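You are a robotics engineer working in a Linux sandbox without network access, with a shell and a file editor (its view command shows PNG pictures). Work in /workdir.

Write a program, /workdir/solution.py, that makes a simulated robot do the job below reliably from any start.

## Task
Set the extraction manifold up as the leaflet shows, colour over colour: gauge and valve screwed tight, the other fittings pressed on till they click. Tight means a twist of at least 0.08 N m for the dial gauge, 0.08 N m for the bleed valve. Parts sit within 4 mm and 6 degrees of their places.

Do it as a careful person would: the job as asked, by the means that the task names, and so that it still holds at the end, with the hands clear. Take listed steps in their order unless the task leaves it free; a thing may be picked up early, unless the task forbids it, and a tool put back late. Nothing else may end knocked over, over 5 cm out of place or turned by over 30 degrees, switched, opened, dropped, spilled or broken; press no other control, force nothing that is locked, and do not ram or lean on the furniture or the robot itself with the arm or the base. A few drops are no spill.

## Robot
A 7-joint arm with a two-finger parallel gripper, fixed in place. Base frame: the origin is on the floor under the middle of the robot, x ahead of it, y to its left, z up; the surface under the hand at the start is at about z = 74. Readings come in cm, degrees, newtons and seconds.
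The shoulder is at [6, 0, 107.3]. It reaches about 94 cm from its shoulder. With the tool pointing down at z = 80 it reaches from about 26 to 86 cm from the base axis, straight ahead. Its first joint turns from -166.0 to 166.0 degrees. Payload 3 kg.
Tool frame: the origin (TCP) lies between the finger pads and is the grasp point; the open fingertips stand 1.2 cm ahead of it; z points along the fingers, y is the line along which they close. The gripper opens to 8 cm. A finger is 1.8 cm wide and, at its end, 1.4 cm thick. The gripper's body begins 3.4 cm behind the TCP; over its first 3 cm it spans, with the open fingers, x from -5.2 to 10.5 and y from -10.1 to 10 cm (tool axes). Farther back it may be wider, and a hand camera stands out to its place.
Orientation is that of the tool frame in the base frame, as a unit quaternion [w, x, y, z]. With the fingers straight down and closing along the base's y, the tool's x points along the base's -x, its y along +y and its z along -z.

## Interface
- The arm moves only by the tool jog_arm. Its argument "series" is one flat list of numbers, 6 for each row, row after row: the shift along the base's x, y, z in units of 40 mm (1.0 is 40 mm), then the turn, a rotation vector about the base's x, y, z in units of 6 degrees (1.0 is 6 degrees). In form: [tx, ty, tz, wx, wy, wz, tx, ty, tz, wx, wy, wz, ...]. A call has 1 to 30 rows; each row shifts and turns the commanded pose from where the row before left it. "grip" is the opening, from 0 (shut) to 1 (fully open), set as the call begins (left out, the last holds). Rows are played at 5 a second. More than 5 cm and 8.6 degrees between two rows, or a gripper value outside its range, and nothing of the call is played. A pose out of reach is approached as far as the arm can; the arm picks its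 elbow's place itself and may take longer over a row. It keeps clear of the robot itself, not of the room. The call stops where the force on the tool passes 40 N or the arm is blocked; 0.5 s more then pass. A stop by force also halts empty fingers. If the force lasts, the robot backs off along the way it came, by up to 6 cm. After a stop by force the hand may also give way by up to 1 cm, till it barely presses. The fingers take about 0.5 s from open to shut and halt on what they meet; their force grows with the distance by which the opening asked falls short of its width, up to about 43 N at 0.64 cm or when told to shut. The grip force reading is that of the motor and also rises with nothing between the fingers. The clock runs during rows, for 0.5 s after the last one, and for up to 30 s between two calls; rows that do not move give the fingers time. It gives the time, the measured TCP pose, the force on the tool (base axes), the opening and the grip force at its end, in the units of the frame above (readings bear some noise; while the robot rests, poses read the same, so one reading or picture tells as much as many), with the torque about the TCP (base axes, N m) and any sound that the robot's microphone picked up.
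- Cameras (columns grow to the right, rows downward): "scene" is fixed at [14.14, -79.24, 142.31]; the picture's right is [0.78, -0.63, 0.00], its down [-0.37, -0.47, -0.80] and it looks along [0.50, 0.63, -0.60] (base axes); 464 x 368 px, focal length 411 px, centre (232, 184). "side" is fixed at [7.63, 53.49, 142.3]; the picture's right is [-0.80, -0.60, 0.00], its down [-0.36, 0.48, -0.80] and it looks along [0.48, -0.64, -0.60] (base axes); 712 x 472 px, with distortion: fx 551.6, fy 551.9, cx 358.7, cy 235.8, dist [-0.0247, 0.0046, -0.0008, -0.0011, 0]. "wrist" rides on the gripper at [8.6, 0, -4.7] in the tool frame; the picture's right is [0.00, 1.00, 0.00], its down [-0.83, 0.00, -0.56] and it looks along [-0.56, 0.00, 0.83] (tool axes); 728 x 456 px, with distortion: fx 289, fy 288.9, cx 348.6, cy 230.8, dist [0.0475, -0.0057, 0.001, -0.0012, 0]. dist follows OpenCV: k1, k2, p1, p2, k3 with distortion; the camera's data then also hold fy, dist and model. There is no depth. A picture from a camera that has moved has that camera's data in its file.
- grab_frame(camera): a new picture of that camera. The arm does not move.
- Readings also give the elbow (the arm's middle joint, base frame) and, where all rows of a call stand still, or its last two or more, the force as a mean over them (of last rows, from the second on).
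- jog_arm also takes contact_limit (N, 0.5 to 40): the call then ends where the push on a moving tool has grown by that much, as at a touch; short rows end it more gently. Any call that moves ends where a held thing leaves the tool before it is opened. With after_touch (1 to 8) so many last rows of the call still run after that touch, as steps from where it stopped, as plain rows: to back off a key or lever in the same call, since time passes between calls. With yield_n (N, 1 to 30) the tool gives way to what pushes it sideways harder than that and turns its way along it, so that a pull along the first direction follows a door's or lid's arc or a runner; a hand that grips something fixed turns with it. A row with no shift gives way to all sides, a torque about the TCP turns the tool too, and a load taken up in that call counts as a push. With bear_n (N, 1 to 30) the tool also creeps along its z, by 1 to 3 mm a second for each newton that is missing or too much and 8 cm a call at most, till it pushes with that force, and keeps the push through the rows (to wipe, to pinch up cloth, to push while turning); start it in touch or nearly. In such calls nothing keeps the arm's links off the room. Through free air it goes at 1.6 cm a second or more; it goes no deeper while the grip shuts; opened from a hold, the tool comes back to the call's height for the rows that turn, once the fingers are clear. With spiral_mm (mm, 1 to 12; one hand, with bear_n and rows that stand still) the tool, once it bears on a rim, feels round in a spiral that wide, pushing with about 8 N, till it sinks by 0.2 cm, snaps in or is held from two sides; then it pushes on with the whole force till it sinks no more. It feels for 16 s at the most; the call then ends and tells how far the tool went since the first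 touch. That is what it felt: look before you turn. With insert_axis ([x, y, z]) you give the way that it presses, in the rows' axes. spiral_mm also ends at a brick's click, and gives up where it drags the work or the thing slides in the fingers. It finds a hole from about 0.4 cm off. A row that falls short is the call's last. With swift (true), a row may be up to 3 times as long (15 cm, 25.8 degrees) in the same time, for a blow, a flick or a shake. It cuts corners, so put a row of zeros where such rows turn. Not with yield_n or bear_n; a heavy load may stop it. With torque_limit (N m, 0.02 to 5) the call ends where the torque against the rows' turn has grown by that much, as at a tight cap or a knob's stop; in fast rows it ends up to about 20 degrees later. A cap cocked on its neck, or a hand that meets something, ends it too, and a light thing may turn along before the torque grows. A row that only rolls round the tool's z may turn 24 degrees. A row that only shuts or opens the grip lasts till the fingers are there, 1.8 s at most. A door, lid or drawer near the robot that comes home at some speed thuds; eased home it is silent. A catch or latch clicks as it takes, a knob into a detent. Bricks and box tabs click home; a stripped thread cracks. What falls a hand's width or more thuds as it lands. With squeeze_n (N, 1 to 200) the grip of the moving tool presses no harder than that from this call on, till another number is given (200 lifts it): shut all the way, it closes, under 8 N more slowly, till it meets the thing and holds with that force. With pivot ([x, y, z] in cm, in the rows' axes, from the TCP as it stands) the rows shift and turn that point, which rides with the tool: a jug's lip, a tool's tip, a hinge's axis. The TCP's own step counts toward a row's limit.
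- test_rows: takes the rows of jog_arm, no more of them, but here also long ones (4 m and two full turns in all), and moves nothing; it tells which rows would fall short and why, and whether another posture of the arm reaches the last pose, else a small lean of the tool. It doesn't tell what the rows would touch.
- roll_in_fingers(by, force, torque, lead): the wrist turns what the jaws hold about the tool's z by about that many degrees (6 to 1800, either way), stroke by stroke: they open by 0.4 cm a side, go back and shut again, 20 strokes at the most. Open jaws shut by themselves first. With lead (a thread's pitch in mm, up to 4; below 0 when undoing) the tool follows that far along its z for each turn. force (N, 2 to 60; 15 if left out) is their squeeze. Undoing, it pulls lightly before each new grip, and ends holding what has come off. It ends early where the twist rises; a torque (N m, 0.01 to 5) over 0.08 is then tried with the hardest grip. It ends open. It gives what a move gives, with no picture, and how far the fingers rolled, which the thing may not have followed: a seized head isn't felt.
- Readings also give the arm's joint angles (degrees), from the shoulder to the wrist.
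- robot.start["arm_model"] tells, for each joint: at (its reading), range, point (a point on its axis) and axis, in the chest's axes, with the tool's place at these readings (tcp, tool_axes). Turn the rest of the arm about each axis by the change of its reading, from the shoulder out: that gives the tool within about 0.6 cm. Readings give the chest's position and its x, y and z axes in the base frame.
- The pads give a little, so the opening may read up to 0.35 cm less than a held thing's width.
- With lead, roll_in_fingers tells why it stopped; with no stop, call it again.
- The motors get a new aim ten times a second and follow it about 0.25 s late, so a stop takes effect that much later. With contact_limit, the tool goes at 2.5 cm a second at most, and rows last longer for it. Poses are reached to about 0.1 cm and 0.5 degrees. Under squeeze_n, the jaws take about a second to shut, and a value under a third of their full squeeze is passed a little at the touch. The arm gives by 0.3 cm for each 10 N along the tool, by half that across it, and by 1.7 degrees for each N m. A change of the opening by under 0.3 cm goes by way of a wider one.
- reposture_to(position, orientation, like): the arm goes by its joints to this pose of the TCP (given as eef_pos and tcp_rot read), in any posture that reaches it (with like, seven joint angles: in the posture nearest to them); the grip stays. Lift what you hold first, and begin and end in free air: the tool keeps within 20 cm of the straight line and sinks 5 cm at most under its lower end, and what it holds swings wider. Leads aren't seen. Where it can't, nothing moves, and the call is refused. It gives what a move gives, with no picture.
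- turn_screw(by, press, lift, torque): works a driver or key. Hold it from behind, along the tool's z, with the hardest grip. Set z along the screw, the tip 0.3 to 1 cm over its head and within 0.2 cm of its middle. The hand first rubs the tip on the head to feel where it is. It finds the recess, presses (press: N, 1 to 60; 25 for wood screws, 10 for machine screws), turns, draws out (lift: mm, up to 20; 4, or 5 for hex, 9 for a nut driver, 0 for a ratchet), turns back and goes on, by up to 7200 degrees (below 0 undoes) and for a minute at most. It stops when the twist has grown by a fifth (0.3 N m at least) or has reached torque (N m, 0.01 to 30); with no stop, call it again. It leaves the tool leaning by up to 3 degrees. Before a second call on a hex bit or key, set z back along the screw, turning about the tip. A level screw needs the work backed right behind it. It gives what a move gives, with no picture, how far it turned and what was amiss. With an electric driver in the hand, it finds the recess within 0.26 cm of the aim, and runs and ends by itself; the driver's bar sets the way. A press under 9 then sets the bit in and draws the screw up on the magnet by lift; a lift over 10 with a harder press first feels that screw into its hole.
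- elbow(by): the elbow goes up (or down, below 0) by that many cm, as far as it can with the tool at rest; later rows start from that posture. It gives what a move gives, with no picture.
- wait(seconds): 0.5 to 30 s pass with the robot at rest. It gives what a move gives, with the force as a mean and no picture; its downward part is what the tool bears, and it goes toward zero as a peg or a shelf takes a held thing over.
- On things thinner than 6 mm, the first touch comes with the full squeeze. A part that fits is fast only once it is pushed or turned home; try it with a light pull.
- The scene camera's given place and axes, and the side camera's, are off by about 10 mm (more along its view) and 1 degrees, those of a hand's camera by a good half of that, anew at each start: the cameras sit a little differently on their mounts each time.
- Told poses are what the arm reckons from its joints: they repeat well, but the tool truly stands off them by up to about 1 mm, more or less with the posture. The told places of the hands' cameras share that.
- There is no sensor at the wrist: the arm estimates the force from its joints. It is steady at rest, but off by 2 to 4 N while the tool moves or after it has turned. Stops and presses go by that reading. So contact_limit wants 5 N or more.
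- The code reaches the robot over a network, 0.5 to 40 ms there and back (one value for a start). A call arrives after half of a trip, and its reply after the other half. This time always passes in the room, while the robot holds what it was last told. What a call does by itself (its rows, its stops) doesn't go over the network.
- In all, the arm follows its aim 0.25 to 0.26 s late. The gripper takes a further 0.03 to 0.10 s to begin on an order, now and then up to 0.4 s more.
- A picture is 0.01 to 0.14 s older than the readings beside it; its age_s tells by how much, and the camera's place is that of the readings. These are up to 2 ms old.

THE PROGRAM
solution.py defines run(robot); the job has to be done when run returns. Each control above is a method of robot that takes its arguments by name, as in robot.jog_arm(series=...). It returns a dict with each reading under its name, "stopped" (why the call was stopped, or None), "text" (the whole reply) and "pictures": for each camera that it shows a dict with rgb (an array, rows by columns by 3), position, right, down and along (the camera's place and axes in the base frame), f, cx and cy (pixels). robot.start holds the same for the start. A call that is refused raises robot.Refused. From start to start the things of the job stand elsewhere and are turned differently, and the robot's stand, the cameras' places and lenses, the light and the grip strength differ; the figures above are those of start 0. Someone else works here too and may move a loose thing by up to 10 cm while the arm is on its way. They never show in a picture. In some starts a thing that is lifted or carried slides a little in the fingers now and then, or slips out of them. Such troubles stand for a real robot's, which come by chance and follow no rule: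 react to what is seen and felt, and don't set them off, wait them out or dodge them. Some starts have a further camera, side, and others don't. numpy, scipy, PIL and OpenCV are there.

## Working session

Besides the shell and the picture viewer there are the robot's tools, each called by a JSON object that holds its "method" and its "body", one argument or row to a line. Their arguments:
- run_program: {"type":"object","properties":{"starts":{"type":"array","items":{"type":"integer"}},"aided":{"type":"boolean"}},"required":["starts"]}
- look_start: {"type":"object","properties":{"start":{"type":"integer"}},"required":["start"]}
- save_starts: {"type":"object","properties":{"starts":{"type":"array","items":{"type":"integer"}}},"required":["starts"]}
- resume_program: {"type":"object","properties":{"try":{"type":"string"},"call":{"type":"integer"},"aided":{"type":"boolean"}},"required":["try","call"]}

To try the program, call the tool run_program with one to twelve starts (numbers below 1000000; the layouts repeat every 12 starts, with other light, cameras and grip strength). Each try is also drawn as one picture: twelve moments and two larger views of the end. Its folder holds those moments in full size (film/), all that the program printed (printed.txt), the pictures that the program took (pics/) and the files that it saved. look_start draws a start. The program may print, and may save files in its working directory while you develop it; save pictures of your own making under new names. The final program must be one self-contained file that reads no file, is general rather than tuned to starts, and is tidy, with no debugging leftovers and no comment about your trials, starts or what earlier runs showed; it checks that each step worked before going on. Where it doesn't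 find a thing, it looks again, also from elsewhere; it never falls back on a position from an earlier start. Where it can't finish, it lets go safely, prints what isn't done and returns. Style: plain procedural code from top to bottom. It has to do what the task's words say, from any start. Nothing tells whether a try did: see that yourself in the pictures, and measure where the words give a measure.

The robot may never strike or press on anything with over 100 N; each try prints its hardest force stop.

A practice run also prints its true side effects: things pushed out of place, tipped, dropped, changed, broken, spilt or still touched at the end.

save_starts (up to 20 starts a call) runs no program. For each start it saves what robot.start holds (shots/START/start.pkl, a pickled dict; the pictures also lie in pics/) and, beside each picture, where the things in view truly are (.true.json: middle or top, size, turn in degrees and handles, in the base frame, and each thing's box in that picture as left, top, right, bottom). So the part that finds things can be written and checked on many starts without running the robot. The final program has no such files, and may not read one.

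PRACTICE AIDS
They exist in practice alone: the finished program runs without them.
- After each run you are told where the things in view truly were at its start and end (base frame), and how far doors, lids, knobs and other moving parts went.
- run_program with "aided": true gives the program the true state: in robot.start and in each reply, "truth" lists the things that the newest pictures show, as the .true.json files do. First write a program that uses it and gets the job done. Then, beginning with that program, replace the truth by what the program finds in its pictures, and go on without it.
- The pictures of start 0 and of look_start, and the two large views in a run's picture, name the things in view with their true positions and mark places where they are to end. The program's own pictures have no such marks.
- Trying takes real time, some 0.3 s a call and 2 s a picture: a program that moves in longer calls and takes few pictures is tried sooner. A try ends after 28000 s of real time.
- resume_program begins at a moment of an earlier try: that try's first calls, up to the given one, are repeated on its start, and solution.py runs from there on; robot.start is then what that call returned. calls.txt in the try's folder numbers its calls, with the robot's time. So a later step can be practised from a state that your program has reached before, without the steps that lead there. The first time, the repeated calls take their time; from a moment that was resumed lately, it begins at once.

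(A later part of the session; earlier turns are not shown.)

```bash
cd /workdir && ls && ls dev src && wc -l src/*.py && cat src/a_head.py src/b_models.py
```

```text
dev
o.png
pics
runs
shots
solution.py
src
src_v1
src_v2
start0
v
dev:
T0.pkl
a1.py
ba0.py
base.py
chk.py
e1.py
e2.py
e3.py
e4.py
e5.py
e6.py
e7.py
embed.py
ev.py
ev.sh
exp_head.py
fit0.py
fit1.py
goon.py
lib.py
log.py
mk.sh
mos.py
resume.py
seeviews.py
show.sh
state.py
sub.py
t1.py
t10.py
t20.py
t21.py
t22.py
t23.py
t24.py
t25.py
t26.py
t27.py
t28.py
t_search.py
t_survey.py
tri.py
tri2.py
tv.py
x.py
zoom.py

src:
a_head.py
b_models.py
c_geom.py
d_fit.py
e_search.py
f_arm.py
g_look.py
g_stray.py
h_job.py
   15 src/a_head.py
   85 src/b_models.py
  115 src/c_geom.py
  213 src/d_fit.py
   98 src/e_search.py
  164 src/f_arm.py
  194 src/g_look.py
  146 src/g_stray.py
  464 src/h_job.py
 1494 total
"""Sets up the extraction manifold as its leaflet shows.

Lengths are in cm and angles in degrees. Every thing is described by a few boxes and
upright cylinders, whose outlines are fitted to the pictures of the wrist camera.
"""
from itertools import chain
from types import SimpleNamespace as Record

import cv2
import numpy as np
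from scipy.linalg import block_diag
from scipy.ndimage import distance_transform_edt
from scipy.optimize import linear_sum_assignment
from scipy.spatial.transform import Rotation

# ---------------------------------------------------------------- what the things look like

PAINT = dict(table=(92, 97, 100), white=(185, 185, 176), red=(160, 36, 32), yellow=(160, 130, 22),
             green=(32, 110, 55), blue=(40, 82, 165), brass=(125, 90, 18), grey=(105, 110, 116),
             black=(36, 36, 37), shade=(60, 62, 58), steel=(112, 114, 118), tray=(106, 111, 116),
             label=(170, 145, 25), colour=(100, 100, 70), vague=(0, 0, 0), glass=(0, 0, 0))
PAINTS = list(PAINT)  # glass hides nothing; edges that border on something vague are not used
RGB = np.array(list(PAINT.values()), float)
COLOURS = ("red", "yellow", "green", "blue")


def box(x, y, z0, z1, length, width, paint, fit=1):
    """An upright box. With fit=0 it hides things and is in the way, but its edges are not looked for."""
    return [0, x, y, z0, z1, length / 2, width / 2, PAINTS.index(paint), fit]


def rod(x, y, z0, z1, diameter, paint, fit=1):
    return [1, x, y, z0, z1, diameter / 2, diameter / 2, PAINTS.index(paint), fit]


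def spot(x, y, z, diameter, paint, fit=1):
    return rod(x, y, z, z + 0.01, diameter, paint, fit)


def frame(z0, z1, length, width, bar, paint, fit=1):
    return ([box(0, j * (width - bar) / 2, z0, z1, length, bar, paint, fit) for j in (-1, 1)]
            + [box(i * (length - bar) / 2, 0, z0, z1, bar, width - 2 * bar, paint, fit) for i in (-1, 1)])


# A thing's x runs along its length, to the right as the leaflet shows it; y points to its back.
ROW_Y = -2.0
ROW_X = dict(zip(COLOURS, (-4.8, -1.6, 1.6, 4.8)))
CORNERS = ((-1, -1), (1, -1), (1, 1), (-1, 1))

TANK = frame(0, 11.4, 21.0, 10.5, 0.85, "glass", 0) + [box(5.5, -5.26, 1.8, 3.0, 6.95, 0.02, "label")]
TANK += [spot(8.8 * i, 3.6 * j, 0.04, 1.44, "black") for i, j in CORNERS]

RACK = [box(0, 0, 0, 0.3, 18.7, 8.2, "white"), box(0, -0.08, 4.2, 4.65, 16.0, 7.0, "white"),
        box(0, -2, 0.4, 1.1, 13.0, 2.8, "white", 0), box(0, 1.35, 4.65, 9.75, 4.4, 0.9, "white", 0)]
RACK += [rod(7.3 * i, 2.8 * j, 0.4, 4.2, 0.8, "white", 0) for i, j in CORNERS]
RACK += [spot(x, -0.38, 4.68, 0.95, c) for c, x in ROW_X.items()]
RACK += [spot(x, ROW_Y, 4.65, 1.75, "shade") for x in ROW_X.values()]

GASKET = frame(0.6, 1.05, 21.8, 11.3, 1.3, "black") + frame(0, 0.6, 21.8, 11.3, 0.3, "black")
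LYING_GASKET = GASKET[:4] + frame(0, 0.6, 21.8, 11.3, 0.3, "black", 0) + frame(0, 0.01, 21.2, 10.7, 1.2, "vague", 0)

LID = [box(0, 0, 2.65, 3.77, 21.38, 10.88, "white"), box(-1.1, 1.0, 3.8, 6.0, 3.2, 1.0, "white", 0)]
LID += [rod(8.9 * i, 3.65 * j, 0, 2.6, 0.9, "white", 0) for i, j in CORNERS]
LID += [spot(x, -4.2, 3.81, 0.95, c) for c, x in ROW_X.items()]
LID += [rod(x, ROW_Y, 3.8, 4.6, 1.41, c) for c, x in ROW_X.items()]
LID += [rod(x, ROW_Y, 3.8, 4.6, 1.41, "grey") for x in (-8.0, 8.0)]
LID += [rod(-7.2, 2.8, 3.8, 4.6, 1.85, "brass"), rod(3.4, 2.8, 3.8, 4.6, 1.65, "brass"),
        rod(8.4, 2.8, 3.8, 4.6, 1.55, "brass")]

TRAY = [box(0, 0, 0, 2.0, 21.6, 10.0, "tray"), box(0, 0, 0, 0.01, 22.1, 10.5, "vague", 0)]
TRAY += [spot(x, -2.7, 2.0, 0.5, "black") for x in (-8.8, -4.4, 0, 4.4, 8.8)]
TRAY += [spot(x, 2.7, 2.0, width, "black") for x, width in ((-7.8, 1.0), (0, 0.8), (4.4, 0.7), (8.8, 0.5))]
STAND = [box(0, 0, 0, 3.1, 18.05, 9.05, "tray"), box(0, 0, 0, 0.01, 18.55, 9.55, "vague", 0)]
STAND += [spot(x, y, 3.1, 1.75, "black") for x in (-6.6, -2.2, 2.2, 6.6) for y in (-2.4, 2.4)]
LEAFLET = [box(0, 0.1, 0, 30.0, 42.0, 0.2, "white")]
LEAFLET_LEAN = 28

# The small parts have their origin at their lower tip.
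GAUGE = [rod(0, 0, 0, 1.8, 1.0, "brass", 0), rod(0, 0, 1.77, 3.75, 4.07, "black"), spot(0, 0, 3.8, 3.7, "white")]
VALVE = [rod(0, 0, 0, 0.8, 0.7, "brass", 0), rod(0, 0, 0.8, 2.1, 1.25, "brass"), rod(0, 0, 2.1, 3.3, 2.4, "brass")]
NIPPLE = [rod(0, 0, 0, 0.75, 0.6, "brass"), rod(0, 0, 0.75, 1.75, 1.5, "steel"), rod(0, 0, 1.75, 4.3, 0.85, "steel")]
STOPPER = [rod(0, 0, 0, 0.7, 0.4, "black"), rod(0, 0, 0.7, 2.3, 1.22, "black")]


def stopcock(colour):
    return [rod(0, 0, 0, 0.7, 0.4, "steel", 0), rod(0, 0, 0.7, 2.98, 1.15, "steel", 0),
            rod(0, 0, 2.98, 3.79, 1.18, colour), box(0, -1.4, 1.02, 2.95, 0.4, 0.55, colour),
            box(0, -0.15, 1.6, 2.35, 0.75, 1.9, colour, 0)]


def tube(colour):
    return [rod(0, 0, 6.32, 7.92, 1.6, colour), spot(0, 0, 7.92, 1.6, "shade", 0),
            rod(0, 0, 0, 8.6, 1.6, "glass", 0), spot(0, 0, 4.4, 2.2, "vague", 0)]


def cartridge(colour):
    return [rod(0, 0, 0, 0.8, 0.4, "white"), rod(0, 0, 0.8, 4.57, 1.5, "white"), rod(0, 0, 4.57, 6.14, 1.5, colour),
            rod(0, 0, 6.14, 6.8, 1.5, "white"), rod(0, 0, 6.8, 7.0, 2.1, "white")]
```

```bash
cd /workdir && cat src/c_geom.py src/d_fit.py
```

```text
# ---------------------------------------------------------------- poses and cameras

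DOWN = np.diag([-1.0, 1.0, -1.0])
UP = np.array([0.0, 0.0, 1.0])


def turn(axis, degrees):
    return Rotation.from_euler(axis, degrees, degrees=True).as_matrix()


def pose(p=(0, 0, 0), rot=np.eye(3)):
    m = np.eye(4)
    m[:3, :3], m[:3, 3] = rot, p
    return m


def flat_pose(x, y, z, yaw=0.0):
    return pose((x, y, z), turn("z", yaw))


def raised(m, height):
    return pose((0, 0, height)) @ m


def spun(m, degrees):
    return m @ flat_pose(0, 0, 0, degrees)


def step_pose(six):
    return pose(six[:3], Rotation.from_rotvec(six[3:], degrees=True).as_matrix())


def difference(a, b):
    """Shift and turn that lead from pose a to pose b, in a's axes."""
    m = inverse(a) @ b
    return np.r_[m[:3, 3], Rotation.from_matrix(m[:3, :3]).as_rotvec(degrees=True)]


def close(a, b, distance, angle):
    change = difference(a, b)
    return np.linalg.norm(change[:3]) < distance and np.linalg.norm(change[3:]) < angle


def inverse(m):
    return pose(-m[:3, :3].T @ m[:3, 3], m[:3, :3].T)


def apply(m, points):
    return np.asarray(points, float) @ m[:3, :3].T + m[:3, 3]


def yaw_of(m):
    return np.degrees(np.arctan2(m[1, 0], m[0, 0]))


def tilt_of(m):
    return np.degrees(np.arccos(np.clip(m[2, 2], -1, 1)))


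def wrap(degrees):
    return (degrees + 180) % 360 - 180


def project(view, points):
    """Pixels of points that are given in the camera's axes."""
    depth = np.maximum(points[..., 2], 0.5)
    x, y = np.clip(points[..., 0] / depth, -1.8, 1.8), np.clip(points[..., 1] / depth, -1.8, 1.8)
    k1, k2, p1, p2, k3 = view.dist
    r2 = x * x + y * y
    scale = 1 + r2 * (k1 + r2 * (k2 + r2 * k3))
    u = x * scale + 2 * p1 * x * y + p2 * (r2 + 2 * x * x)
    v = y * scale + 2 * p2 * x * y + p1 * (r2 + 2 * y * y)
    return np.stack([u * view.focal[0] + view.centre[0], v * view.focal[1] + view.centre[1]], -1)


def sample(image, pixels):
    pixels = pixels.astype(np.float32)
    return cv2.remap(image, pixels[..., 0], pixels[..., 1], cv2.INTER_LINEAR, borderMode=cv2.BORDER_CONSTANT)


# The wrist camera as its place in the tool's frame is told; rig holds what the calibration adds.
TOLD_MOUNT = pose((8.58, 0.02, -4.68), turn("y", -34.25) @ turn("z", 90))
rig = Record(correction=np.eye(4), gain=None)


def make_view(picture, opening):
    """A picture with its camera's data, toned so that the bench always has the same grey."""
    axes = Rotation.from_matrix(np.c_[picture["right"], picture["down"], picture["along"]]).as_matrix()
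    image = cv2.GaussianBlur(picture["rgb"].astype(np.float32), (0, 0), 0.7)
    if rig.gain is None:
        rig.gain = (RGB[0] / np.median(image[:len(image) * 2 // 3], (0, 1))).astype(np.float32)
    return Record(image=image * rig.gain, told=pose(picture["position"], axes), offset=np.eye(4), opening=opening,
                  focal=(picture["f"], picture.get("fy", picture["f"])), centre=(picture["cx"], picture["cy"]),
                  dist=np.array(picture.get("dist", np.zeros(5)), float))


def camera_of(view):
    return view.told @ rig.correction @ view.offset


def tool_of(view):
    return view.told @ inverse(TOLD_MOUNT)


def pixels_of(view, points):
    return project(view, apply(inverse(camera_of(view)), points))


def rays_of(view, pixels):
    lens = np.array([[view.focal[0], 0, view.centre[0]], [0, view.focal[1], view.centre[1]], [0, 0, 1]])
    flat = cv2.undistortPoints(np.reshape(pixels, (-1, 1, 2)).astype(float), lens, view.dist)[:, 0]
    rays = np.c_[flat, np.ones(len(flat))] @ camera_of(view)[:3, :3].T
    return rays / np.linalg.norm(rays, axis=1, keepdims=True)


# ---------------------------------------------------------------- fitting outlines to pictures

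def make_thing(name, solids, where=None, slack=None):
    """slack: how far the pose may differ from where it is expected (three shifts, three turns).
    base: the thing that it rests on or in, if it is not loose. near: where it was last, while its pose is unknown."""
    return Record(name=name, solids=np.array(solids, float), pose=where, slack=slack, base=None, near=None,
                  astray=False, lean=np.eye(4))


def slack_about(m, slack):
    """Slack that is given in another frame, as rows of motions of a thing whose pose in that frame is m."""
    motions = np.diag(np.array(slack, float))
    shifts = motions[:, :3] + np.cross(np.radians(motions[:, 3:]), m[:3, 3])
    return np.c_[shifts @ m[:3, :3], motions[:, 3:] @ m[:3, :3]]


def corners_of(thing):
    """The eight corners of the box round each solid, in the base frame."""
    return apply(thing.pose, [[(x + i * hx, y + j * hy, z) for i, j in CORNERS for z in (z0, z1)]
                              for _, x, y, z0, z1, hx, hy, _, _ in thing.solids])


def fingers_in(view):
    half = view.opening / 2
    solids = []
    for side in (-1, 1):
        solids += [box(0, side * (half + 0.7), -1.2, 1.35, 2.1, 1.6, "vague", 0),
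                   box(0, side * (half + 1.3), -2.4, -0.4, 2.3, 2.3, "vague", 0),
                   box(0, side * (half + 1.7), -4.5, -2.4, 2.5, 2.6, "vague", 0)]
    return make_thing("fingers", solids, tool_of(view))


def cast(things, eye, rays):
    """For each ray the distance, the paint and the upward facing of the first solid that it meets."""
    best = np.full(len(rays), np.inf)
    paint, top = np.zeros(len(rays), int), np.ones(len(rays), bool)
    for thing in things:
        s = thing.solids[thing.solids[:, 7] != PAINTS.index("glass")]
        o = apply(inverse(thing.pose), eye)
        d = rays @ thing.pose[:3, :3] + 1e-12
        dx, dy, dz = d[:, :1], d[:, 1:2], d[:, 2:]
        ox, oy = o[0] - s[:, 1], o[1] - s[:, 2]
        z0, z1 = (s[:, 3] - o[2]) / dz, (s[:, 4] - o[2]) / dz
        x0, x1, y0, y1 = (-s[:, 5] - ox) / dx, (s[:, 5] - ox) / dx, (-s[:, 6] - oy) / dy, (s[:, 6] - oy) / dy
        a, b = dx * dx + dy * dy, dx * ox + dy * oy
        square = b * b - a * (ox * ox + oy * oy - s[:, 5] ** 2)
        root = np.sqrt(np.maximum(square, 0))
        is_rod = s[:, 0] == 1
        enter = np.where(is_rod, (-b - root) / a, np.maximum(np.minimum(x0, x1), np.minimum(y0, y1)))
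        leave = np.where(is_rod, (-b + root) / a, np.minimum(np.maximum(x0, x1), np.maximum(y0, y1)))
        near = np.maximum(enter, np.minimum(z0, z1))
        near[(near >= np.minimum(leave, np.maximum(z0, z1))) | (near < 0)] = np.inf
        first = near.argmin(1)
        rows = np.arange(len(rays))
        closer = near[rows, first] < best
        best[closer] = near[rows, first][closer]
        paint[closer] = s[first, 7][closer]
        top[closer] = (near[rows, first] > enter[rows, first])[closer]
    return best, paint, top


def outline(solids, eye, spacing):
    """Points and directions along the edges of the solids, with each point's solid."""
    points, directions, owners = [], [], []

    def line(a, b, owner):
        n = int(np.clip(np.linalg.norm(b - a) / spacing, 0, 30))
        points.append(a + np.outer((np.arange(n) + 0.5) / max(n, 1), b - a))
        directions.append(np.tile((b - a) / np.linalg.norm(b - a), (n, 1)))
        owners.append(np.full(n, owner))

    for i, (is_rod, x, y, z0, z1, hx, hy, _, fit) in enumerate(solids):
        if not fit:
            continue
        levels = (z0, z1) if z1 - z0 > 0.05 else (z1,)
        if is_rod:
            n = int(np.clip(2 * np.pi * hx / spacing, 12, 48))
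            c, s = np.cos(np.arange(n) * 2 * np.pi / n), np.sin(np.arange(n) * 2 * np.pi / n)
            for z in levels:
                points.append(np.c_[x + hx * c, y + hx * s, np.full(n, z)])
                directions.append(np.c_[-s, c, np.zeros(n)])
                owners.append(np.full(n, i))
            away = np.hypot(eye[0] - x, eye[1] - y)
            angles = np.arctan2(eye[1] - y, eye[0] - x) + np.array([-1, 1]) * np.arccos(min(1, hx / (away + 1e-9)))
            uprights = np.c_[x + hx * np.cos(angles), y + hx * np.sin(angles)]
        else:
            uprights = np.array(CORNERS) * (hx, hy) + (x, y)
            for z in levels:
                for k in range(4):
                    line(np.r_[uprights[k - 1], z], np.r_[uprights[k], z], i)
        for corner in uprights:
            line(np.r_[corner, z0], np.r_[corner, z1], i)
    return np.vstack(points), np.vstack(directions), np.concatenate(owners)


def visible_edges(view, thing, scene):
    """The points of the thing's outline that the view shows, and the change of colour across each
    (zero for steel against grey, which may be the lighter or the darker)."""
    camera = camera_of(view)
    to_camera = inverse(camera) @ thing.pose
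    eye = inverse(to_camera)[:3, 3]
    points, directions, owners = outline(thing.solids, eye, 4 * np.linalg.norm(eye) / view.focal[0])
    seen = apply(to_camera, points)
    pixels = project(view, seen)
    size = np.array(view.image.shape[1::-1])
    keep = (seen[:, 2] > 3) & (pixels > 6).all(1) & (pixels < size - 7).all(1)
    points, directions, owners, seen = points[keep], directions[keep], owners[keep], seen[keep]
    distance = np.linalg.norm(seen, axis=1)
    rays = seen / distance[:, None]
    along = directions @ to_camera[:3, :3].T
    across = np.cross(rays, along)
    across /= np.linalg.norm(across, axis=1, keepdims=True) + 1e-9
    probes = np.vstack([rays + across * k / view.focal[0] for k in (-2.2, -0.3, 0.3, 2.2)])
    others = [other for other in scene if other is not thing and other.pose is not None]
    depth, paint, top = (a.reshape(4, -1) for a in cast(
        [thing, fingers_in(view)] + others, camera[:3, 3], probes @ camera[:3, :3].T))
    colour = RGB[paint] * np.where(top, 1.0, 0.8)[..., None]
    change = colour[2] - colour[1]
    shiny = (paint[1:3] == PAINTS.index("steel")).any(0) & (np.linalg.norm(change, axis=1) < 60)
    keep = (abs(np.minimum(depth[1], depth[2]) - distance) < 0.4) & (shiny | (np.linalg.norm(change, axis=1) > 12))
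    change[shiny] = 0
    keep &= (paint[0] == paint[1]) & (paint[2] == paint[3]) & (paint != PAINTS.index("vague")).all(0)
    keep &= (paint[1] != paint[2]) | (paint[1] == PAINTS.index("tray"))
    pixels = project(view, seen)
    tangent = project(view, seen + 0.01 * along) - pixels
    normal = np.c_[-tangent[:, 1], tangent[:, 0]] / (np.linalg.norm(tangent, axis=1, keepdims=True) + 1e-12)
    normal *= np.sign(((project(view, seen + 0.01 * across) - pixels) * normal).sum(1, keepdims=True))
    return Record(view=view, thing=thing, points=points[keep], normal=normal[keep], change=change[keep],
                  owners=owners[keep], found=pixels[keep])


def search_edges(edges, reach):
    """Looks across each edge point, up to reach pixels either way, for its change of colour."""
    view, normal = edges.view, edges.normal
    pixels = edges.found
    steps = np.arange(-reach - 1.5, reach + 1.6, 0.5)
    line = pixels[:, None] + steps[None, :, None] * normal[:, None]
    tangent = np.c_[normal[:, 1], -normal[:, 0]][:, None]
    profile = sum(sample(view.image, line + k * tangent) for k in (-1, 0, 1)) / 3
    slope = profile[:, 4:] - profile[:, :-4]
    contrast = np.linalg.norm(edges.change, axis=1)
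    steepness = np.linalg.norm(slope, axis=2) + 1e-6
    match = np.maximum((slope * edges.change[:, None]).sum(2) / (contrast[:, None] + 1e-6), 0) ** 2 / steepness
    match, contrast = np.where(contrast[:, None] > 0, match, steepness), np.where(contrast > 0, contrast, 20)
    offsets = steps[2:-2]
    peak = (match[:, 1:-1] >= match[:, :-2]) & (match[:, 1:-1] > match[:, 2:])
    merit = np.minimum(match[:, 1:-1], contrast[:, None]) * peak * np.exp(-0.5 * (offsets[1:-1] / reach) ** 2)
    k, rows = merit.argmax(1) + 1, np.arange(len(pixels))
    before, at, after = match[rows, k - 1], match[rows, k], match[rows, k + 1]
    shift = offsets[k] + 0.25 * np.clip((before - after) / (before - 2 * at + after - 1e-9), -1, 1)
    edges.found = pixels + shift[:, None] * normal
    edges.trust = (merit.max(1) > 0) * (at > 3 + 0.1 * contrast) * np.clip(at / 25, 0.2, 1)


def edge_errors(edges):
    """Pixels by which each edge point is off, and their change with the thing's and the camera's pose."""
    view = edges.view
    to_camera = inverse(camera_of(view)) @ edges.thing.pose
    seen = apply(to_camera, edges.points)
    error = ((project(view, seen) - edges.found) * edges.normal).sum(1)
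    push = np.c_[edges.normal, -(edges.normal * seen[:, :2]).sum(1) / seen[:, 2]] * view.focal[0] / seen[:, 2:]
    own = push @ to_camera[:3, :3]
    return (error, np.c_[own, np.radians(np.cross(edges.points, own))],
            -np.c_[push, np.radians(np.cross(seen, push))])


def fit(things, views, scene=(), reaches=(8, 5, 3, 2), calibrate=False):
    """Moves the things till their outlines lie on the pictures; with calibrate, the camera's mount too."""
    scene = list(things) + [other for other in scene if all(other is not thing for thing in things)]
    expected = [thing.pose for thing in things]
    slack = [thing.slack for thing in things]
    if calibrate:
        slack += [(2, 2, 2, 2, 2, 2)] + [(0.03, 0.03, 0.03, 0.05, 0.05, 0.05)] * len(views)
    motions = block_diag(*[np.diag(s) if np.ndim(s) == 1 else s for s in slack])
    prior = np.linalg.inv(motions.T @ motions)
    for reach in reaches:
        groups = [(i, j, visible_edges(view, thing, scene))
                  for i, thing in enumerate(things) for j, view in enumerate(views)]
        groups = [group for group in groups if len(group[2].points) > 3]
        for _, _, edges in groups:
            search_edges(edges, reach)
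        for _ in range(4):
            state = [difference(a, thing.pose) for a, thing in zip(expected, things)]
            if calibrate:
                state += [difference(np.eye(4), m) for m in [rig.correction] + [view.offset for view in views]]
            normal, pull = prior.copy(), -prior @ np.ravel(state)
            for i, j, edges in groups:
                error, by_thing, by_camera = edge_errors(edges)
                blocks = [i, len(things), len(things) + 1 + j] if calibrate else [i]
                columns = np.ravel([range(6 * b, 6 * b + 6) for b in blocks])
                slopes = np.hstack([by_thing, by_camera, by_camera][:len(blocks)])
                weight = edges.trust / (1 + (error / (0.3 * reach)) ** 2) ** 2
                normal[np.ix_(columns, columns)] += slopes.T @ (slopes * weight[:, None])
                pull[columns] -= slopes.T @ (weight * error)
            steps = [step_pose(six) for six in np.linalg.solve(normal, pull).reshape(-1, 6)]
            for thing, step in zip(things, steps):
                thing.pose = thing.pose @ step
            if calibrate:
                rig.correction = rig.correction @ steps[len(things)]
                for view, step in zip(views, steps[len(things) + 1:]):
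                    view.offset = view.offset @ step
    return [edges for _, _, edges in groups]


def support_of(edges):
    """The share of the edge points that were found in place, in the direction where it is smallest."""
    error, slopes, _ = edge_errors(edges)
    telling = slopes[:, :3] ** 2
    good = (abs(error) < 1.2) & (edges.trust > 0)
    spare = 0.05 * telling.sum() + 3 * telling.max()
    return min((telling[good].sum(0) + spare * good.mean()) / (telling.sum(0) + spare)) * min(1, good.sum() / 15)
```

```bash
cd /workdir && cat src/e_search.py src/f_arm.py
```

```text
# ---------------------------------------------------------------- searching a picture for a thing

CELL = 0.4


def ramp(values, low, high):
    return np.clip((values - low) / (high - low), 0, 1)


def likeness(view, paint):
    """For each pixel of the view, how much it looks like the paint (0 to 1)."""
    if paint == "colour":
        return np.max([likeness(view, colour) for colour in COLOURS], 0)
    if paint == "steel":
        slopes = [cv2.Sobel(view.image.mean(2), cv2.CV_32F, *order) / 8 for order in ((1, 0), (0, 1))]
        return ramp(cv2.GaussianBlur(np.minimum(np.hypot(*slopes), 6), (0, 0), 2.5), 0.8, 3)
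    tone = np.log((view.image + 10) / (RGB[0] + 10)).astype(np.float32)
    light = tone.mean(2)
    hue = tone - light[..., None]
    strength = np.linalg.norm(hue, axis=2)
    if paint == "white":
        return ramp(light, 0.1, 0.45) * ramp(strength, 0.35, 0.2)
    if paint in ("black", "shade"):
        return ramp(light, 0.1, -0.6) * ramp(strength, 0.35, 0.2)
    wanted = np.log((np.array(PAINT[paint]) + 10) / (RGB[0] + 10))
    wanted = (wanted - wanted.mean()).astype(np.float32)
    wanted /= np.linalg.norm(wanted)
    return ramp(strength, 0.1, 0.45) * ramp(hue @ wanted / (strength + 1e-6), 0.75, 0.92)


def spread(points, count):
    """So many of the points, as far from one another as may be."""
    chosen, distance = [], np.full(len(points), np.inf)
    for _ in range(count):
        chosen.append(points[distance.argmax()])
        distance = np.minimum(distance, np.linalg.norm(points - chosen[-1], axis=1))
    return np.array(chosen)


def marks_of(things):
    """For each telling paint of the things: points that have it, and points close by that have not."""
    eye = np.array([0.0, -25.0, 45.0])
    across, up = np.meshgrid(np.arange(-0.55, 0.55, 0.004), np.arange(0.3, 1.15, 0.004))
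    rays = np.stack([across, up, -np.ones_like(up)], -1).reshape(-1, 3)
    rays /= np.linalg.norm(rays, axis=1, keepdims=True)
    depth, paints, _ = cast(things, eye, rays)
    marks, telling = [], sorted(set(PAINTS[k] for k in paints) - {"table", "tray", "grey", "steel", "vague"})
    for paint in telling:
        has = paints == PAINTS.index(paint)
        within = distance_transform_edt(has.reshape(up.shape)).ravel()
        gap, nearest = distance_transform_edt(~has.reshape(up.shape), return_indices=True)
        points = eye + rays * depth.reshape(up.shape)[tuple(nearest)].reshape(-1, 1)
        groups = points[(within >= min(2, within.max())) & (within < 5)], points[abs(gap.ravel() - 3.5) < 1]
        marks.append([paint] + [spread(group, max(16, 80 // len(telling))) for group in groups])
    return marks


def uncovered(view, things, paints=set(PAINTS) - {"glass"}):
    """1 for the pixels that no solid of the things with one of these paints covers, else 0."""
    mask = np.ones(view.image.shape[:2], np.float32)
    for thing in things:
        for solid, corners in zip(thing.solids, corners_of(thing)):
            if PAINTS[int(solid[7])] in paints:
                cv2.fillConvexPoly(mask, cv2.convexHull(np.round(pixels_of(view, corners)).astype(np.int32)), 0)
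    return mask


def search(view, marks, level, area, yaws, mask, most=3):
    """The flat poses at this level that suit the marks best, each with its score (1 at the most)."""
    rim = int(max(np.hypot(*outer[:, :2].T).max() for _, _, outer in marks) / CELL) + 4
    xs, ys = (np.arange(low - rim * CELL, high + rim * CELL, CELL) for low, high in zip(*area))
    ground = np.stack(np.meshgrid(xs, ys, [0.0], indexing="ij"), -1)[:, :, 0]
    layers, pixels, terms = {}, {}, []
    for paint, inner, outer in marks:
        looks = likeness(view, paint) * mask
        for points, sign in ((inner, 1), (outer, -1)):
            for point in points:
                z = round(2 * point[2]) / 2
                if z not in pixels:
                    pixels[z] = pixels_of(view, ground + (0, 0, level + z))
                if (paint, z) not in layers:
                    layers[paint, z] = cv2.GaussianBlur(sample(looks, pixels[z]), (0, 0), 0.6)
                terms.append((point, layers[paint, z], np.float32(sign / len(points) / len(marks))))
    nx, ny = len(xs) - 2 * rim, len(ys) - 2 * rim
    best, best_yaw = np.full((nx, ny), -1.0), np.zeros((nx, ny))
    for yaw in yaws:
        shifts = np.round(apply(flat_pose(0, 0, 0, yaw), [term[0] for term in terms]) / CELL).astype(int) + rim
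        score = sum(weight * layer[i:i + nx, j:j + ny] for (i, j, _), (_, layer, weight) in zip(shifts, terms))
        best_yaw[score > best] = yaw
        best = np.maximum(best, score)
    found = []
    for _ in range(most):
        i, j = np.unravel_index(best.argmax(), best.shape)
        found.append((best[i, j], flat_pose(xs[rim + i], ys[rim + j], level, best_yaw[i, j])))
        best[max(i - 4, 0):i + 5, max(j - 4, 0):j + 5] = -1
    return found


# ---------------------------------------------------------------- moving the arm

SHOULDER = np.array([6.0, 0.0, 107.3])
REST = [[0.0] * 6]
arm = Record(robot=None, pose=None, aim=None, opening=8.0, told="", held=None, hold=None, width=0.0, source=None)
world = Record(things=[], level=74.0)


class Trouble(Exception):
    """A step did not go as it should."""


def note(reply):
    w, x, y, z = reply["tcp_rot"]
    arm.pose = pose(reply["eef_pos"], Rotation.from_quat([x, y, z, w]).as_matrix())
    arm.opening = reply["grip_width"]
    arm.told += reply.get("text", "")
    if arm.held:
        arm.held.pose = arm.pose @ arm.hold
    return reply


def rows_between(a, b, pace):
    shift = b[:3, 3] - a[:3, 3]
    twist = Rotation.from_matrix(b[:3, :3] @ a[:3, :3].T).as_rotvec(degrees=True)
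    n = int(max(1, np.ceil(np.linalg.norm(shift) / pace), np.ceil(np.linalg.norm(twist) / 7)))
    return [[*shift / 4 / n, *twist / 6 / n]] * n


def move(*targets, pace=4.0, **options):
    """Moves the tool through the poses, pace cm a row. Tells whether a contact limit ended the move."""
    rows = sum((rows_between(a, b, pace) + REST for a, b in zip((arm.aim,) + targets, targets)), [])
    stopped = None
    while rows and not stopped:
        stopped = note(arm.robot.jog_arm(series=np.ravel(rows[:30]).tolist(), **options))["stopped"]
        rows = rows[30:]
    lag = difference(targets[-1], arm.pose)
    if stopped or np.linalg.norm(lag[:3]) > 1:
        arm.aim = arm.pose
    else:
        arm.aim = targets[-1] @ step_pose(lag * (0 if "contact_limit" in options else 0.3))
    if arm.held and arm.opening < 0.5:  # till a picture says otherwise, the part is back where it came from
        part, arm.held = arm.held, None
        part.near, (part.base, part.pose) = np.r_[part.pose[:2, 3], world.level], arm.source
        raise Trouble(f"the {part.name} slipped out of the fingers")
    if stopped and "contact_limit" not in options:
        raise Trouble(f"the arm was {stopped}")
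    return bool(stopped)


def set_fingers(opening, squeeze=200):
    note(arm.robot.jog_arm(series=REST[0] * 2, grip=opening / 8, squeeze_n=squeeze))


def hand_pose(point, yaw=0, lean=0):
    """A tool pose in a thing's frame. At yaw 0 the camera is at the thing's front and the fingers close
    along its length; lean lowers the camera's side."""
    return pose(point, turn("z", 90 + yaw) @ turn("y", -lean) @ DOWN)


def heading(tool):
    """The hand's turn about the vertical; 0 with its camera toward the robot."""
    turned = np.arctan2(-tool[0, 1], tool[1, 1]) - np.arctan2(tool[1, 3], tool[0, 3])
    return wrap(np.degrees(turned) - 45) + 45


def wrist_of(tool):
    """The point where the axes of the wrist meet."""
    inward = np.cross((-tool[1, 3], tool[0, 3], 0), tool[:3, 2])
    return tool[:3, 3] - 20.7 * tool[:3, 2] + 8.8 * inward / np.linalg.norm(inward)


def overreach(tool):
    """By how much the wrist would be too far from the shoulder."""
    return np.linalg.norm(wrist_of(tool) - SHOULDER) - 70.8


def within_reach(tool):
    """The pose, drawn toward the robot as far as need be."""
    while overreach(tool) > 0 and np.hypot(*tool[:2, 3]) > 40:
        tool = pose(np.r_[-0.5 * tool[:2, 3] / np.hypot(*tool[:2, 3]), 0]) @ tool
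    return tool


def block(x, y, z, step):
    axes = [np.linspace(low, high, int(np.ceil((high - low) / step)) + 1) for low, high in (x, y, z)]
    return np.stack(np.meshgrid(*axes), -1).reshape(-1, 3)


HAND = np.vstack([block((-5.2, 3.4), (-10.1, 10.1), (-11, -3.4), 1.1), block((3.4, 10.6), (-3, 3), (-11, -3.4), 1.1),
                  block((-7, 7), (-7, 7), (-27, -11), 3.5)])


def finger_points(opening):
    half = opening / 2
    finger = np.vstack([block((-0.9, 0.9), (half, half + 1.4), (0, 1.2), 0.45),
                        block((-1, 1), (half, half + 1.7), (-1, -0.4), 0.5),
                        block((-1.1, 1.1), (half + 0.3, half + 2.6), (-3.4, -1.6), 0.6)])
    return np.vstack([finger, finger * (1, -1, 1)])


def gap(points, things):
    """The smallest distance from the points to one of the things."""
    least = 30
    for thing in things:
        p, s = apply(inverse(thing.pose), points)[:, None], thing.solids
        size = np.max(np.hypot(abs(s[:, 1]) + s[:, 5], abs(s[:, 2]) + s[:, 6]) + s[:, 4])
        p = p[np.linalg.norm(p[:, 0], axis=1) < size + least]
        if len(p):
            dx, dy = abs(p[..., 0] - s[:, 1]), abs(p[..., 1] - s[:, 2])
            side = np.where(s[:, 0] == 1, np.hypot(dx, dy) - s[:, 5], np.maximum(dx - s[:, 5], dy - s[:, 6]))
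            least = min(least, np.maximum(side, np.maximum(s[:, 3] - p[..., 2], p[..., 2] - s[:, 4])).min())
    return least


def others(*left_out):
    return [thing for thing in world.things if thing.pose is not None and all(thing is not x for x in left_out)]


def clearance(points, part):
    """The smallest distance from the points to the bench or to anything on it but the part."""
    return min(points[:, 2].min() - world.level, gap(points, others(part)))


def room_at(tool, opening, part):
    """How much room there is to spare with the tool at this pose: below 0 it is too tight or too far."""
    if not -130 < heading(tool) < 215:
        return -20
    reach = -max(overreach(tool), overreach(raised(tool, 9)))
    if reach < -0.5:
        return 3 * reach
    return min(3 * reach, clearance(apply(tool, HAND), part) - 0.8, clearance(wrist_of(tool)[None], part) - 8,
               clearance(apply(tool, finger_points(opening)), part))


def aloft(tool):
    """The pose at the height where the hand and what it holds pass over everything on the bench."""
    points = np.vstack([HAND, finger_points(8)])
    if arm.held:
        points = np.vstack([points, *corners_of(make_thing("load", arm.held.solids, arm.hold))])
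    tops = [corners_of(thing)[..., 2].max() for thing in others(arm.held) if thing.name != "leaflet"]
    top = max(tops + [world.level + 11.5])
    return raised(tool, top + 2.5 - apply(tool, points)[:, 2].min())


def approach(target, **options):
    if move(target, pace=2.5, contact_limit=15, **options):
        raise Trouble("the hand met something on its way")


def travel(target, **options):
    """Goes to the target over the top of everything."""
    height = max(aloft(arm.aim)[2, 3], aloft(target)[2, 3])
    start, end = (within_reach(raised(m, max(0, height - m[2, 3]))) for m in (arm.aim, target))
    if np.linalg.norm(start[:2, 3] - end[:2, 3]) < 1 and np.linalg.norm(difference(arm.aim, target)[3:]) < 8:
        approach(target, **options)
        return
    swing = heading(end) - heading(start)
    halfway = pose((start[:3, 3] + end[:3, 3]) / 2, turn("z", swing / 2) @ start[:3, :3])
    move(*[start] * int(start[2, 3] > arm.aim[2, 3] + 0.1), *[halfway] * int(abs(swing) > 130), end, **options)
    if np.linalg.norm(end[:3, 3] - target[:3, 3]) > 0.05:
        approach(target)
```

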